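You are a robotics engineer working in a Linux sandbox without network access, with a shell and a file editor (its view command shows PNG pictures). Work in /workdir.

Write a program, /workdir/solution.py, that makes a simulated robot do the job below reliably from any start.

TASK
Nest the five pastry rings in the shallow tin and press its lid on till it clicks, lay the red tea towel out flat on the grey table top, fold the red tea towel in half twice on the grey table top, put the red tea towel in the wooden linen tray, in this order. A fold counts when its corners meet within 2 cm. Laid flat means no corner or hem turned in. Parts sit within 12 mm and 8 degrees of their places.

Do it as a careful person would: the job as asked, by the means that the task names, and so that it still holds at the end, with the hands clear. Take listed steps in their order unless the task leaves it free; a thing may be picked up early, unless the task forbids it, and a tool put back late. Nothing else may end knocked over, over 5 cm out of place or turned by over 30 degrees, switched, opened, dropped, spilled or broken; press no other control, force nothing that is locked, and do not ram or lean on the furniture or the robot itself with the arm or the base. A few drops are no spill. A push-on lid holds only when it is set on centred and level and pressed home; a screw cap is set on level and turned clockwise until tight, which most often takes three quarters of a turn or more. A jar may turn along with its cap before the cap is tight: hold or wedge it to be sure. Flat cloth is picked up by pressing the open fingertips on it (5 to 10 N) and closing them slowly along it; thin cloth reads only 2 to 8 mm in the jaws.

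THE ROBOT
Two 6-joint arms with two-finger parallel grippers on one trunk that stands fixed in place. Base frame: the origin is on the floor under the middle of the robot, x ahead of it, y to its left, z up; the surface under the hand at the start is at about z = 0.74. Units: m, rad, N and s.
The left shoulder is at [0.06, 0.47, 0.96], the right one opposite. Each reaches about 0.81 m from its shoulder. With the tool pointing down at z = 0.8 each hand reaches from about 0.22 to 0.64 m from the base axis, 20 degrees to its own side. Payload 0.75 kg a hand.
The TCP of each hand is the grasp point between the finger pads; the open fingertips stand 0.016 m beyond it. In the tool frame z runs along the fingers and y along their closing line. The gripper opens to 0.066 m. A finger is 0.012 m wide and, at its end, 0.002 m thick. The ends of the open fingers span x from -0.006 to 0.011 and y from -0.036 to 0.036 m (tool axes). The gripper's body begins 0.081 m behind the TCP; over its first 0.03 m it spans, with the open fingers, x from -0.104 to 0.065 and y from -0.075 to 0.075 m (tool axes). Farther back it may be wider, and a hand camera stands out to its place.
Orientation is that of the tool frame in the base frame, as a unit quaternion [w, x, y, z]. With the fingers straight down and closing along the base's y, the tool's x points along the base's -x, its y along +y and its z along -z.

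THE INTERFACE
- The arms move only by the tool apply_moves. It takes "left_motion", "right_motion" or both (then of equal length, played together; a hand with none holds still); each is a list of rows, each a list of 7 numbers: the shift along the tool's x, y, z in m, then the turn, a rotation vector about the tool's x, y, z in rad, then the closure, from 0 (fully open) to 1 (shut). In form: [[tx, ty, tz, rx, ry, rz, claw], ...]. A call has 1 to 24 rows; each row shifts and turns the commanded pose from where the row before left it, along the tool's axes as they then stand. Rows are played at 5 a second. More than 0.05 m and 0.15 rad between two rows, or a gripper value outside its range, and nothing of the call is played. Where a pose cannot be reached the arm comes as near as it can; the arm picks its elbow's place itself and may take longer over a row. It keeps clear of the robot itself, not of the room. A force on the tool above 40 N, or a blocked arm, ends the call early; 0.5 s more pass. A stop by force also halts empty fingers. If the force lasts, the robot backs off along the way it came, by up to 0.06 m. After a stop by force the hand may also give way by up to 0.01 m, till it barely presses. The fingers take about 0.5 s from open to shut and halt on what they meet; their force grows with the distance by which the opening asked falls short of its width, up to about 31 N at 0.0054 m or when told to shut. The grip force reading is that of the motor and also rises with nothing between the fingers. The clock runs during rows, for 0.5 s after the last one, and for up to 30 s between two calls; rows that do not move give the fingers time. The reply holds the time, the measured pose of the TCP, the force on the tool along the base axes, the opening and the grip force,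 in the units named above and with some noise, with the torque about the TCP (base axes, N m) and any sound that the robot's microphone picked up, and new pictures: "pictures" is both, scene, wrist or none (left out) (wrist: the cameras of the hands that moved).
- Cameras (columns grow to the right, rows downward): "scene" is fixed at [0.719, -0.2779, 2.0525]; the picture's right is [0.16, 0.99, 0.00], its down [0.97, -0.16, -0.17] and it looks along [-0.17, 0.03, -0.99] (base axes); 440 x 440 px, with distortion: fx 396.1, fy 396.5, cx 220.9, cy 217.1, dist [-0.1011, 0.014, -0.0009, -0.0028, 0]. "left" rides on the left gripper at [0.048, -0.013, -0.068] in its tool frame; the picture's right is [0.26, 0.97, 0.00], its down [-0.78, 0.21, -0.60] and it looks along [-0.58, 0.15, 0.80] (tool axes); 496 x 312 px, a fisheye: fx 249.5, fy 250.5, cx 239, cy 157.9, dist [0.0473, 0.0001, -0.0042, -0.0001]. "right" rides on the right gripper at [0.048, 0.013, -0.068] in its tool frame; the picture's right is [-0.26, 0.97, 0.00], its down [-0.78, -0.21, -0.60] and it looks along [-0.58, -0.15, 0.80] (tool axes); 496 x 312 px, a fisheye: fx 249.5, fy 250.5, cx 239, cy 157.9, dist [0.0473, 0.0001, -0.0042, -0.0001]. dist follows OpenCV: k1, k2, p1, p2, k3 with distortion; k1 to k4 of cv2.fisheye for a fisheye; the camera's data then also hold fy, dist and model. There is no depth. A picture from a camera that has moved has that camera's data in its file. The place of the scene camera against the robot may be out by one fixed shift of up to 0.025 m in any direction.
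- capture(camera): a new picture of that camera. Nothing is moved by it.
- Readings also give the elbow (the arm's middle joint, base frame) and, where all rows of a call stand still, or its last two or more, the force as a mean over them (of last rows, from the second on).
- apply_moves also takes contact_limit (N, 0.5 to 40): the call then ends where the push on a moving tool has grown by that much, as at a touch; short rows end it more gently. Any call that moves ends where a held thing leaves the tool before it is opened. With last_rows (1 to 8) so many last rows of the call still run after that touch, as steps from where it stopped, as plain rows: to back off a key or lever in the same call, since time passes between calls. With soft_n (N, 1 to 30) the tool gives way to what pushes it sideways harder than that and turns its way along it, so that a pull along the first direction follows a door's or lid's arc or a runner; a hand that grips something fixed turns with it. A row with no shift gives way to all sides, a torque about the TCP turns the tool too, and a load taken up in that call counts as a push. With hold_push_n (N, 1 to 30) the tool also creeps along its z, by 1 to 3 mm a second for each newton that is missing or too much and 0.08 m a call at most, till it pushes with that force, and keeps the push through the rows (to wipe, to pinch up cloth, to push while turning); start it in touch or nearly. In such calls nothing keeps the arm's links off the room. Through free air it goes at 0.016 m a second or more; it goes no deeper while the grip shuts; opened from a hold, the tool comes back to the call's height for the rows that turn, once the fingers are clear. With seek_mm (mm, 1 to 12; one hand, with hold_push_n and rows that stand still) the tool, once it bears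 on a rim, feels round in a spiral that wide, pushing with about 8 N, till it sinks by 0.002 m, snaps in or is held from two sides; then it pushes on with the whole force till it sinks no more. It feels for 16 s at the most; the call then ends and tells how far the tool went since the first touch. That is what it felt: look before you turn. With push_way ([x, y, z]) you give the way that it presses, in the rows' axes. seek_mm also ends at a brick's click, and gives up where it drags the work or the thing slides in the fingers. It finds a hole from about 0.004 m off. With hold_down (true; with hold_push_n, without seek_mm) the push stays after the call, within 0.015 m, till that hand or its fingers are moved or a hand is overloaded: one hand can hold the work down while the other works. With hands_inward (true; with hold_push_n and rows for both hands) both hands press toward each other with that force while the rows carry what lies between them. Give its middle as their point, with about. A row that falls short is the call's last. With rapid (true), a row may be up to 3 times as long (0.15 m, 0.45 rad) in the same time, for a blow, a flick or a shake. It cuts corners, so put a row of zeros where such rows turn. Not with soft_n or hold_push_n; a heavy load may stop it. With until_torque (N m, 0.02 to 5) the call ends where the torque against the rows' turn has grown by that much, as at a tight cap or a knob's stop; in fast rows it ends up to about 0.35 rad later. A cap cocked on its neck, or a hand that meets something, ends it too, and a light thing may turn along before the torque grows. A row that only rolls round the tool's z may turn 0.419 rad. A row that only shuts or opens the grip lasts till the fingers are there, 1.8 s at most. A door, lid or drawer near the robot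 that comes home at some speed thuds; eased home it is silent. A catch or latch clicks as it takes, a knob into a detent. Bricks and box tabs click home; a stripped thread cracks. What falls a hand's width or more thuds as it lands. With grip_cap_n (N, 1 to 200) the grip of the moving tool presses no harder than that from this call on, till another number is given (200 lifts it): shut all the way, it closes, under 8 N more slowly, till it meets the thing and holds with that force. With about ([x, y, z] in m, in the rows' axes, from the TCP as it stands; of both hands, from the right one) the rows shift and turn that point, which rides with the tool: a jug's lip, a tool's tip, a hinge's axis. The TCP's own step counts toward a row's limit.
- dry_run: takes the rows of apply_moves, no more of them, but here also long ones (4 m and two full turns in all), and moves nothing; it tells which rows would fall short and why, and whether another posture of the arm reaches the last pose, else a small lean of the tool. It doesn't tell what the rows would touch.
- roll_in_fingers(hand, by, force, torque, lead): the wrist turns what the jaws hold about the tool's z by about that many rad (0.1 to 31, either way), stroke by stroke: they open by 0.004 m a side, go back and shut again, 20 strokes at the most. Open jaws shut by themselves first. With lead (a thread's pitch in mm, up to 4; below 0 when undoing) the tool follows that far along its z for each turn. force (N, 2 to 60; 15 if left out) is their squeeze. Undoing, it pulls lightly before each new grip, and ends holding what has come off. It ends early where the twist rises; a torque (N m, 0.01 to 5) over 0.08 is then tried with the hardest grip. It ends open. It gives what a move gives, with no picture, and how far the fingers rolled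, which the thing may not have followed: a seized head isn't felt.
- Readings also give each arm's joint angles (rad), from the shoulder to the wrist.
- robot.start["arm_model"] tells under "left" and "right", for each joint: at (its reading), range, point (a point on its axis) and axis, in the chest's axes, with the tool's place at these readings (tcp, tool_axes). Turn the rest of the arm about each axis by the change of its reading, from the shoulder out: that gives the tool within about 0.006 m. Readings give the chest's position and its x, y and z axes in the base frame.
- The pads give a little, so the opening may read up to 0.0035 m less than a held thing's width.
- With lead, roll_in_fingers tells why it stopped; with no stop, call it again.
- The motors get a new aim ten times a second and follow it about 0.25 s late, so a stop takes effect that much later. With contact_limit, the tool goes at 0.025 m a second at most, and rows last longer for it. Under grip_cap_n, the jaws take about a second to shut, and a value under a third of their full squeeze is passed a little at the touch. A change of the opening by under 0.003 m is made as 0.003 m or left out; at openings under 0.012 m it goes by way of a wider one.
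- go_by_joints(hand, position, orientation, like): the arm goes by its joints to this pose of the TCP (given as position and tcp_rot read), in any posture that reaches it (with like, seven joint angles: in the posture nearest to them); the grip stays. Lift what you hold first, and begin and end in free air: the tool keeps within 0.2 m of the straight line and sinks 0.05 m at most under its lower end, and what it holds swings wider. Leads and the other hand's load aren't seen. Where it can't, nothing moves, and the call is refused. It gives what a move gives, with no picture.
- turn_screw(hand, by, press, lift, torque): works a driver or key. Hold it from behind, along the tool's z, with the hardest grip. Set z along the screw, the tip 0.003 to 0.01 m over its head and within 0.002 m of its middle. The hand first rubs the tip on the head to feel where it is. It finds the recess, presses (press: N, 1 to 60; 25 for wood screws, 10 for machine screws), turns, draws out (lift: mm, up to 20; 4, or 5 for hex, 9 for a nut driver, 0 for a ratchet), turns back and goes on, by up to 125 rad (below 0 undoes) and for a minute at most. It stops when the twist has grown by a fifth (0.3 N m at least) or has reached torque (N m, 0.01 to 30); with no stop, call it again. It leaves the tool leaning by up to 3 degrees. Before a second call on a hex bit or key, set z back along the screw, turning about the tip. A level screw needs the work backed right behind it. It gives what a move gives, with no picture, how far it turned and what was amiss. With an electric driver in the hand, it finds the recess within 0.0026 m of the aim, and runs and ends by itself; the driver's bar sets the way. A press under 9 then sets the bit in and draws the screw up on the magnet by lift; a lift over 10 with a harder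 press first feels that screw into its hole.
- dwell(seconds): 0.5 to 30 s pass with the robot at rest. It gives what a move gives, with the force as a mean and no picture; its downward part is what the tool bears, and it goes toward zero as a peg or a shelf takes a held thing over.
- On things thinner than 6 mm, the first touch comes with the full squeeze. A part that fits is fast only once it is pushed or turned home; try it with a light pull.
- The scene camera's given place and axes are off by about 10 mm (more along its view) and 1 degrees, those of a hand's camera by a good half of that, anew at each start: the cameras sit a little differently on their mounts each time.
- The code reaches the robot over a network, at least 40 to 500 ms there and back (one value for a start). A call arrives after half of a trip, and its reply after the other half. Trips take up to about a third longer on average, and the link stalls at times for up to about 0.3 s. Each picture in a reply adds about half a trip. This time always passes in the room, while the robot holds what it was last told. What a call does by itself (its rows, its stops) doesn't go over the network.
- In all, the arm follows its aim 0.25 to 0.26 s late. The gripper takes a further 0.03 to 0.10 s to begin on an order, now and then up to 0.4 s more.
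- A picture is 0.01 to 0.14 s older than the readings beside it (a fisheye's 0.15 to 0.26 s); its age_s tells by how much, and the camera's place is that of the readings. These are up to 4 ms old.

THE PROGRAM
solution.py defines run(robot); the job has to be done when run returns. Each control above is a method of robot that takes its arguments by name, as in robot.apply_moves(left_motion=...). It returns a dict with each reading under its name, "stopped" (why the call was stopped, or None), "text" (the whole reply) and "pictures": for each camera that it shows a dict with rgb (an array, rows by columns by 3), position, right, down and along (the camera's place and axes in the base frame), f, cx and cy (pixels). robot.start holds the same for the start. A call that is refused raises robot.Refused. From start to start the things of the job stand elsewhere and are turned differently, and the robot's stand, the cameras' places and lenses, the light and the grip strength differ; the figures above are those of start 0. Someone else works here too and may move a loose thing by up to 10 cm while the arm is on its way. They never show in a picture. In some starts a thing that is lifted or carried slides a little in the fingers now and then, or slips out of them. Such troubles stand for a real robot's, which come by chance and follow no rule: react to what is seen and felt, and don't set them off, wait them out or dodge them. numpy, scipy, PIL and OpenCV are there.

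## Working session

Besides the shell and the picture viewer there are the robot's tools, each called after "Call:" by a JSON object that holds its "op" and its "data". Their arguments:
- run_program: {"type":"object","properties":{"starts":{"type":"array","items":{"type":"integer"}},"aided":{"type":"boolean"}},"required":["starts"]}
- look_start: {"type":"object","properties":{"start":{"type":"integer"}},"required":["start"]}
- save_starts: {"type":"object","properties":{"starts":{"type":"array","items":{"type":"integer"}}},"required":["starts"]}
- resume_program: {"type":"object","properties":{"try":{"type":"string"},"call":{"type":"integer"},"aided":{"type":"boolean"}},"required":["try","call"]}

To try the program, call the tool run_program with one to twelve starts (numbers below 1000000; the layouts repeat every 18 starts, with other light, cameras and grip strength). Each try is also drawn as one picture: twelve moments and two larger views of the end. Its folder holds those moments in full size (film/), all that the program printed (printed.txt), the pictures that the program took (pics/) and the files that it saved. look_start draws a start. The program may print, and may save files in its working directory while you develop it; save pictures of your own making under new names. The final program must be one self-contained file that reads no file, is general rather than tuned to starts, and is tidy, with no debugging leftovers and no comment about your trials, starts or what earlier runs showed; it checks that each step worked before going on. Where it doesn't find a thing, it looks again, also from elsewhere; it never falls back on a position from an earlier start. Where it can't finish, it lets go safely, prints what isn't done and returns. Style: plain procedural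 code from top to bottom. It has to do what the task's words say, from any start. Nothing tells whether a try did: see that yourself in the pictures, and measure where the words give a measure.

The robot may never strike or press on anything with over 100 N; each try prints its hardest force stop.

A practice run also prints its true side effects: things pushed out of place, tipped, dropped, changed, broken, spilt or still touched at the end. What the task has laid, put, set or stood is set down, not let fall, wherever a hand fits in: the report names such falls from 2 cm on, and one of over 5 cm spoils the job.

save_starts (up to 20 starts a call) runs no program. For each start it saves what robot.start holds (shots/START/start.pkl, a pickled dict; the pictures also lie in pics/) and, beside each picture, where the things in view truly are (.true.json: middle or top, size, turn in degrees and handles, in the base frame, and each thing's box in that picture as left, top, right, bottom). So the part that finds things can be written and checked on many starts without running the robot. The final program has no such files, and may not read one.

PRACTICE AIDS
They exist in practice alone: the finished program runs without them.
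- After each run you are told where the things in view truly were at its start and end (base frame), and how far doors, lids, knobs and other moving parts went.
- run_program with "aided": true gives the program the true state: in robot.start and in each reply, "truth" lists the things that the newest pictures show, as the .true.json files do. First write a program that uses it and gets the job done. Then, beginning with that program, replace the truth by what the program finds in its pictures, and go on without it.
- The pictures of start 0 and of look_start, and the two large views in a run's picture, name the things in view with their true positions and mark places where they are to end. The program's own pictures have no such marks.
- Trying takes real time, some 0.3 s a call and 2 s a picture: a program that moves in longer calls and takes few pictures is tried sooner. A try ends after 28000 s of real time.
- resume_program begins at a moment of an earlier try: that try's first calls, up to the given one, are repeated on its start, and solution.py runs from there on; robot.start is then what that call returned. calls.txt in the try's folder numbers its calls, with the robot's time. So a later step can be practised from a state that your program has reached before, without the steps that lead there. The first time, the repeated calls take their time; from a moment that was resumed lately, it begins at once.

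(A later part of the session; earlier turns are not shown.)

Call:
{"op": "run_program", "data": {"starts": [73,36,39,41,44,45,46,47,49,66,71,72], "aided": true}}

```text
start 73: the program ran to its end; ended at 42 s after 11 calls; force stops 0; side effects: none; picture: runs/132_start73/film.png
truly, at the start (base frame, m): shallow tin middle [0.378, 0.142, 0.759], turned -90.0 degrees; purple pastry ring middle [0.481, 0.174, 0.767], turned -34.0 degrees; blue pastry ring middle [0.491, 0.275, 0.767], turned 20.0 degrees; green pastry ring middle [0.259, 0.188, 0.767], turned 95.0 degrees; yellow pastry ring middle [0.355, 0.245, 0.767], turned -156.0 degrees; red pastry ring middle [0.512, 0.09, 0.762], turned 91.0 degrees; deep tin lid middle [0.641, 0.168, 0.773], turned 68.0 degrees; red tea towel middle [0.437, -0.121, 0.757], its own corners [[0.315, -0.047, 0.77], [0.35, -0.241, 0.741], [0.578, -0.209, 0.755], [0.561, -0.054, 0.741]], 25% lying open; grey table top top [0.598, -0.123, 0.74], turned -90.0 degrees; linen tray top [0.438, -0.451, 0.746], turned -74.0 degrees; pastry board middle [0.378, 0.187, 0.746], turned -90.0 degrees; wooden coaster middle [0.585, 0.177, 0.744], turned -87.0 degrees; blue washing tub middle [0.618, 0.392, 0.772], turned -90.0 degrees
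truly, at the end (base frame, m): shallow tin middle [0.378, 0.142, 0.759], turned -90.0 degrees; purple pastry ring middle [0.481, 0.174, 0.767], turned -34.0 degrees; blue pastry ring middle [0.491, 0.275, 0.767], turned 20.0 degrees; green pastry ring middle [0.259, 0.188, 0.767], turned 95.0 degrees; yellow pastry ring middle [0.355, 0.245, 0.767], turned -156.0 degrees; red pastry ring middle [0.512, 0.09, 0.762], turned 91.0 degrees; deep tin lid middle [0.641, 0.168, 0.773], turned 68.0 degrees; red tea towel middle [0.437, -0.121, 0.757], its own corners [[0.315, -0.047, 0.77], [0.35, -0.241, 0.741], [0.578, -0.209, 0.755], [0.561, -0.054, 0.741]], 25% lying open; grey table top top [0.598, -0.123, 0.74], turned -90.0 degrees; linen tray top [0.438, -0.451, 0.746], turned -74.0 degrees; pastry board middle [0.378, 0.187, 0.746], turned -90.0 degrees; wooden coaster middle [0.585, 0.177, 0.744], turned -87.0 degrees; blue washing tub middle [0.618, 0.392, 0.772], turned -90.0 degrees; wooden linen tray middle [0.438, -0.451, 0.757], turned -74.0 degrees

start 36: the program ran to its end; ended at 466 s after 267 calls; force stops 0; side effects: none; picture: runs/132_start36/film.png
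truly, at the start (base frame, m): shallow tin middle [0.339, 0.064, 0.759], turned 12.0 degrees; purple pastry ring middle [0.43, 0.159, 0.767], turned 83.0 degrees; blue pastry ring middle [0.223, 0.054, 0.767], turned -85.0 degrees; green pastry ring middle [0.226, 0.109, 0.767], turned 100.0 degrees; yellow pastry ring middle [0.298, 0.187, 0.767], turned 65.0 degrees; red pastry ring middle [0.439, 0.094, 0.767], turned 114.0 degrees; deep tin lid middle [0.594, 0.084, 0.772], turned 84.0 degrees; red tea towel middle [0.387, -0.171, 0.757], its own corners [[0.265, -0.097, 0.77], [0.3, -0.291, 0.741], [0.528, -0.259, 0.755], [0.511, -0.104, 0.741]], 25% lying open; grey table top top [0.548, -0.173, 0.74], turned -90.0 degrees; linen tray top [0.399, -0.49, 0.746], turned -100.0 degrees; pastry board middle [0.311, 0.111, 0.746], turned -85.0 degrees; wooden linen tray middle [0.399, -0.49, 0.757], turned -100.0 degrees; wooden coaster middle [0.548, 0.128, 0.744], turned -83.0 degrees
truly, at the end (base frame, m): shallow tin middle [0.339, 0.064, 0.759], turned 12.0 degrees; purple pastry ring middle [0.43, 0.159, 0.767], turned 83.0 degrees; blue pastry ring middle [0.223, 0.054, 0.767], turned -85.0 degrees; green pastry ring middle [0.226, 0.109, 0.767], turned 100.0 degrees; yellow pastry ring middle [0.298, 0.187, 0.767], turned 65.0 degrees; red pastry ring middle [0.439, 0.094, 0.767], turned 114.0 degrees; deep tin lid middle [0.594, 0.084, 0.772], turned 84.0 degrees; red tea towel middle [0.405, -0.504, 0.753], its own corners [[0.511, -0.42, 0.75], [0.519, -0.423, 0.756], [0.505, -0.427, 0.757], [0.524, -0.422, 0.747]], 24% lying open; grey table top top [0.548, -0.173, 0.74], turned -90.0 degrees; linen tray top [0.401, -0.486, 0.746], turned -92.0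 degrees; pastry board middle [0.311, 0.111, 0.746], turned -85.0 degrees; wooden linen tray middle [0.401, -0.486, 0.757], turned -92.0 degrees; blue washing tub middle [0.536, 0.331, 0.772], turned -89.0 degrees; wooden coaster middle [0.548, 0.128, 0.744], turned -83.0 degrees

start 39: the program ran to its end; ended at 601 s after 298 calls; force stops 0; side effects: gingham is still touched; picture: runs/132_start39/film.png
truly, at the start (base frame, m): shallow tin middle [0.328, 0.092, 0.759], turned -90.0 degrees; purple pastry ring middle [0.382, 0.162, 0.767], turned -27.0 degrees; blue pastry ring middle [0.212, 0.119, 0.767], turned -48.0 degrees; green pastry ring middle [0.258, 0.227, 0.767], turned -80.0 degrees; yellow pastry ring middle [0.219, 0.047, 0.767], turned -6.0 degrees; red pastry ring middle [0.341, 0.226, 0.767], turned 83.0 degrees; deep tin lid middle [0.55, 0.166, 0.773], turned -95.0 degrees; red tea towel middle [0.387, -0.171, 0.757], its own corners [[0.265, -0.097, 0.77], [0.3, -0.291, 0.741], [0.526, -0.248, 0.761], [0.511, -0.104, 0.741]], 24% lying open; grey table top top [0.548, -0.173, 0.74], turned -90.0 degrees; linen tray top [0.4, -0.418, 0.746], turned -78.0 degrees; pastry board middle [0.328, 0.137, 0.746], turned -90.0 degrees; wooden linen tray middle [0.4, -0.418, 0.757], turned -78.0 degrees; wooden coaster middle [0.588, 0.133, 0.744], turned -73.0 degrees; blue washing tub middle [0.568, 0.342, 0.772], turned -90.0 degrees
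truly, at the end (base frame, m): shallow tin middle [0.328, 0.092, 0.759], turned -90.0 degrees; purple pastry ring middle [0.382, 0.162, 0.767], turned -27.0 degrees; blue pastry ring middle [0.212, 0.119, 0.767], turned -48.0 degrees; green pastry ring middle [0.258, 0.227, 0.767], turned -80.0 degrees; yellow pastry ring middle [0.202, 0.049, 0.764], turned -9.0 degrees; red pastry ring middle [0.341, 0.226, 0.767], turned 83.0 degrees; deep tin lid middle [0.55, 0.166, 0.773], turned -95.0 degrees; red tea towel middle [0.414, -0.099, 0.746], its own corners [[0.524, -0.02, 0.742], [0.53, -0.001, 0.741], [0.526, -0.004, 0.744], [0.527, -0.027, 0.741]], 26% lying open; grey table top top [0.548, -0.173, 0.74], turned -90.0 degrees; linen tray top [0.409, -0.417, 0.746], turned -87.0 degrees; pastry board middle [0.328, 0.137, 0.746], turned -90.0 degrees; wooden linen tray middle [0.409, -0.417, 0.757], turned -87.0 degrees; wooden coaster middle [0.588, 0.133, 0.744], turned -73.0 degrees; blue washing tub middle [0.568, 0.342, 0.772], turned -90.0 degrees

start 41: the program ran to its end; ended at 475 s after 269 calls; force stops 0; side effects: none; picture: runs/132_start41/film.png
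truly, at the start (base frame, m): shallow tin middle [0.338, 0.166, 0.759], turned -108.0 degrees; purple pastry ring middle [0.456, 0.371, 0.752], turned 179.0 degrees; blue pastry ring middle [0.243, 0.141, 0.761], turned 46.0 degrees; green pastry ring middle [0.257, 0.271, 0.767], turned -37.0 degrees; yellow pastry ring middle [0.371, 0.332, 0.767], turned -79.0 degrees; red pastry ring middle [0.486, 0.227, 0.767], turned -75.0 degrees; deep tin lid middle [0.625, 0.229, 0.771], turned 159.0 degrees; red tea towel middle [0.437, -0.071, 0.757], its own corners [[0.315, 0.003, 0.77], [0.35, -0.191, 0.741], [0.578, -0.159, 0.755], [0.561, -0.004, 0.741]], 25% lying open; grey table top top [0.598, -0.073, 0.74], turned -90.0 degrees; linen tray top [0.438, -0.357, 0.746], turned -74.0 degrees; pastry board middle [0.376, 0.244, 0.746], turned -92.0 degrees; wooden coaster middle [0.585, 0.176, 0.744], turned -92.0 degrees; wooden linen tray middle [0.438, -0.357, 0.757], turned -74.0 degrees; blue washing tub middle [0.618, 0.442, 0.772], turned -90.0 degrees
truly, at the end (base frame, m): shallow tin middle [0.338, 0.166, 0.759], turned -108.0 degrees; purple pastry ring middle [0.456, 0.371, 0.752], turned 179.0 degrees; blue pastry ring middle [0.243, 0.141, 0.761], turned 46.0 degrees; green pastry ring middle [0.257, 0.271, 0.767], turned -37.0 degrees; yellow pastry ring middle [0.371, 0.332, 0.767], turned -79.0 degrees; red pastry ring middle [0.486, 0.227, 0.767], turned -75.0 degrees; deep tin lid middle [0.625, 0.229, 0.771], turned 159.0 degrees; red tea towel middle [0.433, -0.382, 0.752], its own corners [[0.535, -0.279, 0.75], [0.524, -0.277, 0.75], [0.535, -0.278, 0.752], [0.529, -0.281, 0.747]], 26% lying open; grey table top top [0.598, -0.073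, 0.74], turned -90.0 degrees; linen tray top [0.444, -0.36, 0.746], turned -84.0 degrees; pastry board middle [0.376, 0.244, 0.746], turned -92.0 degrees; wooden linen tray middle [0.444, -0.36, 0.757], turned -84.0 degrees; wooden coaster middle [0.585, 0.176, 0.744], turned -92.0 degrees; blue washing tub middle [0.618, 0.442, 0.772], turned -90.0 degrees

start 44: the program ran to its end; ended at 564 s after 284 calls; force stops 0; side effects: none; picture: runs/132_start44/film.png
truly, at the start (base frame, m): shallow tin middle [0.366, 0.179, 0.759], turned -88.0 degrees; purple pastry ring middle [0.493, 0.307, 0.767], turned 92.0 degrees; blue pastry ring middle [0.278, 0.152, 0.767], turned 23.0 degrees; green pastry ring middle [0.437, 0.336, 0.762], turned 56.0 degrees; yellow pastry ring middle [0.27, 0.272, 0.767], turned -86.0 degrees; red pastry ring middle [0.499, 0.171, 0.767], turned -44.0 degrees; deep tin lid middle [0.632, 0.175, 0.773], turned -2.0 degrees; red tea towel middle [0.437, -0.071, 0.757], its own corners [[0.315, 0.003, 0.77], [0.35, -0.191, 0.741], [0.578, -0.159, 0.755], [0.561, -0.004, 0.741]], 25% lying open; grey table top top [0.598, -0.073, 0.74], turned -90.0 degrees; linen tray top [0.421, -0.427, 0.746], turned -108.0 degrees; pastry board middle [0.364, 0.224, 0.746], turned -88.0 degrees; wooden coaster middle [0.572, 0.179, 0.744], turned -100.0 degrees
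truly, at the end (base frame, m): shallow tin middle [0.366, 0.179, 0.759], turned -88.0 degrees; purple pastry ring middle [0.493, 0.307, 0.767], turned 92.0 degrees; blue pastry ring middle [0.278, 0.152, 0.767], turned 23.0 degrees; green pastry ring middle [0.437, 0.336, 0.762], turned 56.0 degrees; yellow pastry ring middle [0.27, 0.272, 0.767], turned -86.0 degrees; red pastry ring middle [0.499, 0.171, 0.767], turned -44.0 degrees; deep tin lid middle [0.632, 0.175, 0.773], turned -2.0 degrees; red tea towel middle [0.416, -0.456, 0.758], its own corners [[0.547, -0.414, 0.75], [0.567, -0.406, 0.752], [0.499, -0.44, 0.75], [0.538, -0.407, 0.747]], 24% lying open; grey table top top [0.598, -0.073, 0.74], turned -90.0 degrees; linen tray top [0.421, -0.422, 0.746], turned -100.0 degrees; pastry board middle [0.364, 0.224, 0.746], turned -88.0 degrees; wooden linen tray middle [0.421, -0.422, 0.757], turned -100.0 degrees; wooden coaster middle [0.572, 0.179, 0.744], turned -100.0 degrees; blue washing tub middle [0.64, 0.438, 0.772], turned -89.0 degrees

start 45: the program ran to its end; ended at 484 s after 270 calls; force stops 0; side effects: none; picture: runs/132_start45/film.png
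truly, at the start (base frame, m): shallow tin middle [0.371, 0.085, 0.757], turned -116.0 degrees; purple pastry ring middle [0.408, 0.191, 0.767], turned 13.0 degrees; blue pastry ring middle [0.28, 0.094, 0.767], turned -166.0 degrees; green pastry ring middle [0.308, 0.259, 0.767], turned -14.0 degrees; yellow pastry ring middle [0.332, 0.179, 0.767], turned -163.0 degrees; red pastry ring middle [0.502, 0.132, 0.767], turned 20.0 degrees; deep tin lid middle [0.632, 0.151, 0.772], turned -173.0 degrees; red tea towel middle [0.437, -0.121, 0.757], its own corners [[0.315, -0.047, 0.77], [0.35, -0.241, 0.741], [0.578, -0.209, 0.755], [0.561, -0.054, 0.741]], 25% lying open; grey table top top [0.598, -0.123, 0.74], turned -90.0 degrees; linen tray top [0.411, -0.522, 0.746], turned -81.0 degrees; wooden linen tray middle [0.411, -0.522, 0.757], turned -81.0 degrees; pastry board middle [0.378, 0.187, 0.746], turned -90.0 degrees
truly, at the end (base frame, m): shallow tin middle [0.371, 0.085, 0.757], turned -116.0 degrees; purple pastry ring middle [0.408, 0.191, 0.767], turned 13.0 degrees; blue pastry ring middle [0.28, 0.094, 0.767], turned -166.0 degrees; green pastry ring middle [0.308, 0.259, 0.767], turned -14.0 degrees; yellow pastry ring middle [0.332, 0.179, 0.767], turned -163.0 degrees; red pastry ring middle [0.502, 0.132, 0.767], turned 20.0 degrees; deep tin lid middle [0.632, 0.151, 0.772], turned -173.0 degrees; red tea towel middle [0.414, -0.546, 0.752], its own corners [[0.516, -0.451, 0.749], [0.517, -0.435, 0.751], [0.526, -0.452, 0.757], [0.514, -0.451, 0.747]], 26% lying open; grey table top top [0.598, -0.123, 0.74], turned -90.0 degrees; linen tray top [0.414, -0.516, 0.746], turned -83.0 degrees; pastry board middle [0.378, 0.187, 0.746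], turned -90.0 degrees; wooden linen tray middle [0.414, -0.516, 0.757], turned -83.0 degrees; blue washing tub middle [0.586, 0.382, 0.772], turned -91.0 degrees; wooden coaster middle [0.62, 0.2, 0.744], turned -119.0 degrees

start 46: the program ran to its end; ended at 453 s after 264 calls; force stops 0; side effects: none; picture: runs/132_start46/film.png
truly, at the start (base frame, m): shallow tin middle [0.297, 0.083, 0.757], turned -64.0 degrees; purple pastry ring middle [0.306, 0.219, 0.767], turned -155.0 degrees; blue pastry ring middle [0.301, 0.168, 0.767], turned -133.0 degrees; green pastry ring middle [0.281, 0.278, 0.767], turned -109.0 degrees; yellow pastry ring middle [0.389, 0.269, 0.767], turned 112.0 degrees; red pastry ring middle [0.476, 0.136, 0.767], turned -92.0 degrees; deep tin lid middle [0.636, 0.139, 0.773], turned -176.0 degrees; red tea towel middle [0.437, -0.121, 0.757], its own corners [[0.315, -0.048, 0.77], [0.35, -0.241, 0.741], [0.578, -0.209, 0.755], [0.561, -0.054, 0.741]], 25% lying open; grey table top top [0.598, -0.123, 0.74], turned -90.0 degrees; linen tray top [0.455, -0.428, 0.746], turned -114.0 degrees; pastry board middle [0.382, 0.183, 0.746], turned -92.0 degrees; wooden linen tray middle [0.455, -0.428, 0.757], turned -114.0 degrees
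truly, at the end (base frame, m): shallow tin middle [0.297, 0.083, 0.757], turned -64.0 degrees; purple pastry ring middle [0.306, 0.219, 0.767], turned -155.0 degrees; blue pastry ring middle [0.301, 0.168, 0.767], turned -133.0 degrees; green pastry ring middle [0.281, 0.278, 0.767], turned -109.0 degrees; yellow pastry ring middle [0.389, 0.269, 0.767], turned 112.0 degrees; red pastry ring middle [0.476, 0.136, 0.767], turned -92.0 degrees; deep tin lid middle [0.636, 0.139, 0.773], turned -176.0 degrees; red tea towel middle [0.435, -0.456, 0.752], its own corners [[0.56, -0.383, 0.756], [0.556, -0.391, 0.754], [0.55, -0.398, 0.756], [0.56, -0.374, 0.747]], 26% lying open; grey table top top [0.598, -0.123, 0.74], turned -90.0 degrees; linen tray top [0.448, -0.427, 0.746], turned -97.0 degrees; pastry board middle [0.382, 0.183, 0.746], turned -92.0 degrees; wooden linen tray middle [0.448, -0.427, 0.757], turned -97.0 degrees; wooden coaster middle [0.61, 0.193, 0.744], turned -71.0 degrees; blue washing tub middle [0.645, 0.383, 0.772], turned -92.0 degrees

start 47: the program ran to its end; ended at 601 s after 298 calls; force stops 0; side effects: gingham is still touched; picture: runs/132_start47/film.png
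truly, at the start (base frame, m): shallow tin middle [0.332, 0.1, 0.759], turned 13.0 degrees; purple pastry ring middle [0.261, 0.174, 0.767], turned -63.0 degrees; blue pastry ring middle [0.249, 0.092, 0.767], turned -169.0 degrees; green pastry ring middle [0.375, 0.183, 0.767], turned -49.0 degrees; yellow pastry ring middle [0.377, 0.275, 0.762], turned -71.0 degrees; red pastry ring middle [0.484, 0.217, 0.767], turned 163.0 degrees; deep tin lid middle [0.629, 0.218, 0.771], turned -122.0 degrees; red tea towel middle [0.437, -0.121, 0.757], its own corners [[0.315, -0.047, 0.77], [0.35, -0.241, 0.741], [0.578, -0.209, 0.755], [0.561, -0.054, 0.741]], 25% lying open; grey table top top [0.598, -0.123, 0.74], turned -90.0 degrees; linen tray top [0.441, -0.479, 0.746], turned -88.0 degrees; pastry board middle [0.363, 0.165, 0.746], turned -92.0 degrees; wooden linen tray middle [0.441, -0.479, 0.757], turned -88.0 degrees; wooden coaster middle [0.583, 0.167, 0.744], turned -92.0 degrees
truly, at the end (base frame, m): shallow tin middle [0.332, 0.1, 0.759], turned 13.0 degrees; purple pastry ring middle [0.261, 0.174, 0.767], turned -63.0 degrees; blue pastry ring middle [0.249, 0.092, 0.767], turned -169.0 degrees; green pastry ring middle [0.375, 0.183, 0.767], turned -49.0 degrees; yellow pastry ring middle [0.377, 0.275, 0.762], turned -71.0 degrees; red pastry ring middle [0.484, 0.217, 0.767], turned 163.0 degrees; deep tin lid middle [0.629, 0.218, 0.771], turned -122.0 degrees; red tea towel middle [0.495, -0.133, 0.742], its own corners [[0.264, 0.004, 0.745], [0.283, -0.283, 0.743], [0.753, -0.302, 0.744], [0.741, 0.05, 0.741]], 98% lying open; grey table top top [0.598, -0.123, 0.74], turned -90.0 degrees; pastry board middle [0.363, 0.165, 0.746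], turned -92.0 degrees; wooden linen tray middle [0.443, -0.506, 0.757], turned -89.0 degrees; wooden coaster middle [0.583, 0.167, 0.744], turned -92.0 degrees

start 49: the program ran to its end; ended at 484 s after 275 calls; force stops 0; side effects: none; picture: runs/132_start49/film.png
truly, at the start (base frame, m): shallow tin middle [0.378, 0.142, 0.759], turned -90.0 degrees; purple pastry ring middle [0.451, 0.268, 0.767], turned 160.0 degrees; blue pastry ring middle [0.286, 0.187, 0.767], turned -111.0 degrees; green pastry ring middle [0.247, 0.089, 0.762], turned 102.0 degrees; yellow pastry ring middle [0.368, 0.223, 0.767], turned 149.0 degrees; red pastry ring middle [0.498, 0.116, 0.767], turned -30.0 degrees; deep tin lid middle [0.548, 0.223, 0.771], turned 54.0 degrees; red tea towel middle [0.437, -0.121, 0.757], its own corners [[0.315, -0.047, 0.77], [0.35, -0.241, 0.741], [0.578, -0.209, 0.755], [0.561, -0.054, 0.741]], 25% lying open; grey table top top [0.598, -0.123, 0.74], turned -90.0 degrees; linen tray top [0.452, -0.434, 0.746], turned -78.0 degrees; pastry board middle [0.378, 0.187, 0.746], turned -90.0 degrees; wooden coaster middle [0.588, 0.167, 0.744], turned -90.0 degrees; blue washing tub middle [0.63, 0.388, 0.772], turned -91.0 degrees; wooden linen tray middle [0.452, -0.434, 0.757], turned -78.0 degrees
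truly, at the end (base frame, m): shallow tin middle [0.378, 0.142, 0.759], turned -90.0 degrees; purple pastry ring middle [0.451, 0.268, 0.767], turned 160.0 degrees; blue pastry ring middle [0.286, 0.187, 0.767], turned -111.0 degrees; green pastry ring middle [0.229, 0.106, 0.762], turned 105.0 degrees; yellow pastry ring middle [0.368, 0.223, 0.767], turned 149.0 degrees; red pastry ring middle [0.499, 0.118, 0.767], turned -28.0 degrees; deep tin lid middle [0.548, 0.223, 0.771], turned 54.0 degrees; red tea towel middle [0.457, -0.437, 0.752], its own corners [[0.574, -0.368, 0.751], [0.566, -0.334, 0.747], [0.584, -0.357, 0.749], [0.586, -0.364, 0.747]], 27% lying open; grey table top top [0.598, -0.123, 0.74], turned -90.0 degrees; linen tray top [0.456, -0.43, 0.746], turned -84.0 degrees; pastry board middle [0.378, 0.187, 0.746], turned -90.0 degrees; wooden linen tray middle [0.456, -0.43, 0.757], turned -84.0 degrees; wooden coaster middle [0.588, 0.167, 0.744], turned -90.0 degrees; blue washing tub middle [0.63, 0.388, 0.772], turned -91.0 degrees

start 66: the program ran to its end; ended at 504 s after 276 calls; force stops 0; side effects: none; picture: runs/132_start66/film.png
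truly, at the start (base frame, m): shallow tin middle [0.381, 0.109, 0.759], turned 143.0 degrees; purple pastry ring middle [0.295, 0.259, 0.767], turned -95.0 degrees; blue pastry ring middle [0.294, 0.105, 0.767], turned 61.0 degrees; green pastry ring middle [0.239, 0.279, 0.763], turned -2.0 degrees; yellow pastry ring middle [0.378, 0.242, 0.767], turned 103.0 degrees; red pastry ring middle [0.262, 0.198, 0.767], turned 162.0 degrees; deep tin lid middle [0.567, 0.167, 0.775], turned -17.0 degrees; red tea towel middle [0.437, -0.121, 0.757], its own corners [[0.315, -0.047, 0.77], [0.35, -0.241, 0.741], [0.578, -0.209, 0.755], [0.561, -0.054, 0.741]], 25% lying open; grey table top top [0.598, -0.123, 0.74], turned -90.0 degrees; linen tray top [0.424, -0.471, 0.746], turned -84.0 degrees; pastry board middle [0.357, 0.174, 0.746], turned -94.0 degrees; wooden linen tray middle [0.424, -0.471, 0.757], turned -84.0 degrees
truly, at the end (base frame, m): shallow tin middle [0.381, 0.109, 0.759], turned 143.0 degrees; purple pastry ring middle [0.295, 0.259, 0.767], turned -95.0 degrees; blue pastry ring middle [0.294, 0.105, 0.767], turned 61.0 degrees; green pastry ring middle [0.239, 0.279, 0.763], turned -3.0 degrees; yellow pastry ring middle [0.378, 0.242, 0.767], turned 103.0 degrees; red pastry ring middle [0.262, 0.198, 0.767], turned 162.0 degrees; deep tin lid middle [0.567, 0.167, 0.775], turned -17.0 degrees; red tea towel middle [0.42, -0.493, 0.752], its own corners [[0.538, -0.414, 0.751], [0.54, -0.431, 0.751], [0.543, -0.426, 0.751], [0.536, -0.411, 0.747]], 25% lying open; grey table top top [0.598, -0.123, 0.74], turned -90.0 degrees; linen tray top [0.426, -0.468, 0.746], turned -87.0 degrees; pastry board middle [0.357, 0.174, 0.746], turned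 -94.0 degrees; wooden linen tray middle [0.426, -0.468, 0.757], turned -87.0 degrees; wooden coaster middle [0.59, 0.167, 0.744], turned -114.0 degrees; blue washing tub middle [0.605, 0.388, 0.772], turned -92.0 degrees

start 71: the program ran to its end; ended at 580 s after 271 calls; force stops 0; side effects: none; picture: runs/132_start71/film.png
truly, at the start (base frame, m): shallow tin middle [0.351, 0.115, 0.759], turned -113.0 degrees; purple pastry ring middle [0.408, 0.264, 0.767], turned 93.0 degrees; blue pastry ring middle [0.311, 0.223, 0.767], turned -107.0 degrees; green pastry ring middle [0.323, 0.294, 0.763], turned 176.0 degrees; yellow pastry ring middle [0.264, 0.131, 0.767], turned 3.0 degrees; red pastry ring middle [0.47, 0.163, 0.767], turned -60.0 degrees; deep tin lid middle [0.577, 0.113, 0.772], turned -107.0 degrees; red tea towel middle [0.437, -0.121, 0.757], its own corners [[0.315, -0.047, 0.77], [0.35, -0.241, 0.741], [0.578, -0.209, 0.755], [0.561, -0.054, 0.741]], 25% lying open; grey table top top [0.598, -0.123, 0.74], turned -90.0 degrees; linen tray top [0.403, -0.376, 0.746], turned -85.0 degrees; pastry board middle [0.378, 0.187, 0.746], turned -90.0 degrees; wooden linen tray middle [0.403, -0.376, 0.757], turned -85.0 degrees
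truly, at the end (base frame, m): shallow tin middle [0.351, 0.115, 0.759], turned -113.0 degrees; purple pastry ring middle [0.408, 0.264, 0.767], turned 93.0 degrees; blue pastry ring middle [0.311, 0.223, 0.767], turned -107.0 degrees; green pastry ring middle [0.323, 0.294, 0.763], turned 176.0 degrees; yellow pastry ring middle [0.264, 0.131, 0.767], turned 3.0 degrees; red pastry ring middle [0.47, 0.163, 0.767], turned -60.0 degrees; deep tin lid middle [0.577, 0.113, 0.772], turned -107.0 degrees; red tea towel middle [0.408, -0.39, 0.752], its own corners [[0.534, -0.32, 0.75], [0.537, -0.322, 0.756], [0.533, -0.325, 0.756], [0.537, -0.315, 0.747]], 25% lying open; grey table top top [0.598, -0.123, 0.74], turned -90.0 degrees; linen tray top [0.41, -0.374, 0.746], turned -91.0 degrees; pastry board middle [0.378, 0.187, 0.746], turned -90.0 degrees; wooden linen tray middle [0.41, -0.374, 0.757], turned -91.0 degrees; wooden coaster middle [0.607, 0.166, 0.744], turned -96.0 degrees; blue washing tub middle [0.647, 0.385, 0.772], turned -90.0 degrees

start 72: the program ran to its end; ended at 580 s after 299 calls; force stops 0; side effects: none; picture: runs/132_start72/film.png
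truly, at the start (base frame, m): shallow tin middle [0.339, 0.064, 0.759], turned 12.0 degrees; purple pastry ring middle [0.43, 0.159, 0.767], turned 83.0 degrees; blue pastry ring middle [0.223, 0.054, 0.767], turned -85.0 degrees; green pastry ring middle [0.226, 0.109, 0.767], turned 100.0 degrees; yellow pastry ring middle [0.298, 0.187, 0.767], turned 65.0 degrees; red pastry ring middle [0.439, 0.094, 0.767], turned 114.0 degrees; deep tin lid middle [0.594, 0.084, 0.772], turned 84.0 degrees; red tea towel middle [0.387, -0.171, 0.757], its own corners [[0.265, -0.097, 0.77], [0.3, -0.291, 0.741], [0.528, -0.259, 0.755], [0.511, -0.104, 0.741]], 25% lying open; grey table top top [0.548, -0.173, 0.74], turned -90.0 degrees; linen tray top [0.399, -0.49, 0.746], turned -100.0 degrees; pastry board middle [0.311, 0.111, 0.746], turned -85.0 degrees; wooden coaster middle [0.548, 0.128, 0.744], turned -83.0 degrees; wooden linen tray middle [0.399, -0.49, 0.757], turned -100.0 degrees; blue washing tub middle [0.536, 0.331, 0.772], turned -89.0 degrees
truly, at the end (base frame, m): shallow tin middle [0.339, 0.064, 0.759], turned 12.0 degrees; purple pastry ring middle [0.43, 0.159, 0.767], turned 83.0 degrees; blue pastry ring middle [0.223, 0.054, 0.767], turned -85.0 degrees; green pastry ring middle [0.226, 0.109, 0.767], turned 100.0 degrees; yellow pastry ring middle [0.298, 0.187, 0.767], turned 65.0 degrees; red pastry ring middle [0.439, 0.094, 0.767], turned 114.0 degrees; deep tin lid middle [0.594, 0.084, 0.772], turned 84.0 degrees; red tea towel middle [0.418, -0.116, 0.745], its own corners [[0.545, -0.073, 0.743], [0.561, -0.053, 0.741], [0.558, -0.061, 0.745], [0.549, -0.075, 0.741]], 27% lying open; grey table top top [0.548, -0.173, 0.74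], turned -90.0 degrees; linen tray top [0.399, -0.483, 0.746], turned -93.0 degrees; pastry board middle [0.311, 0.111, 0.746], turned -85.0 degrees; wooden linen tray middle [0.399, -0.483, 0.757], turned -93.0 degrees; blue washing tub middle [0.536, 0.331, 0.772], turned -89.0 degrees; wooden coaster middle [0.548, 0.128, 0.744], turned -83.0 degrees
```

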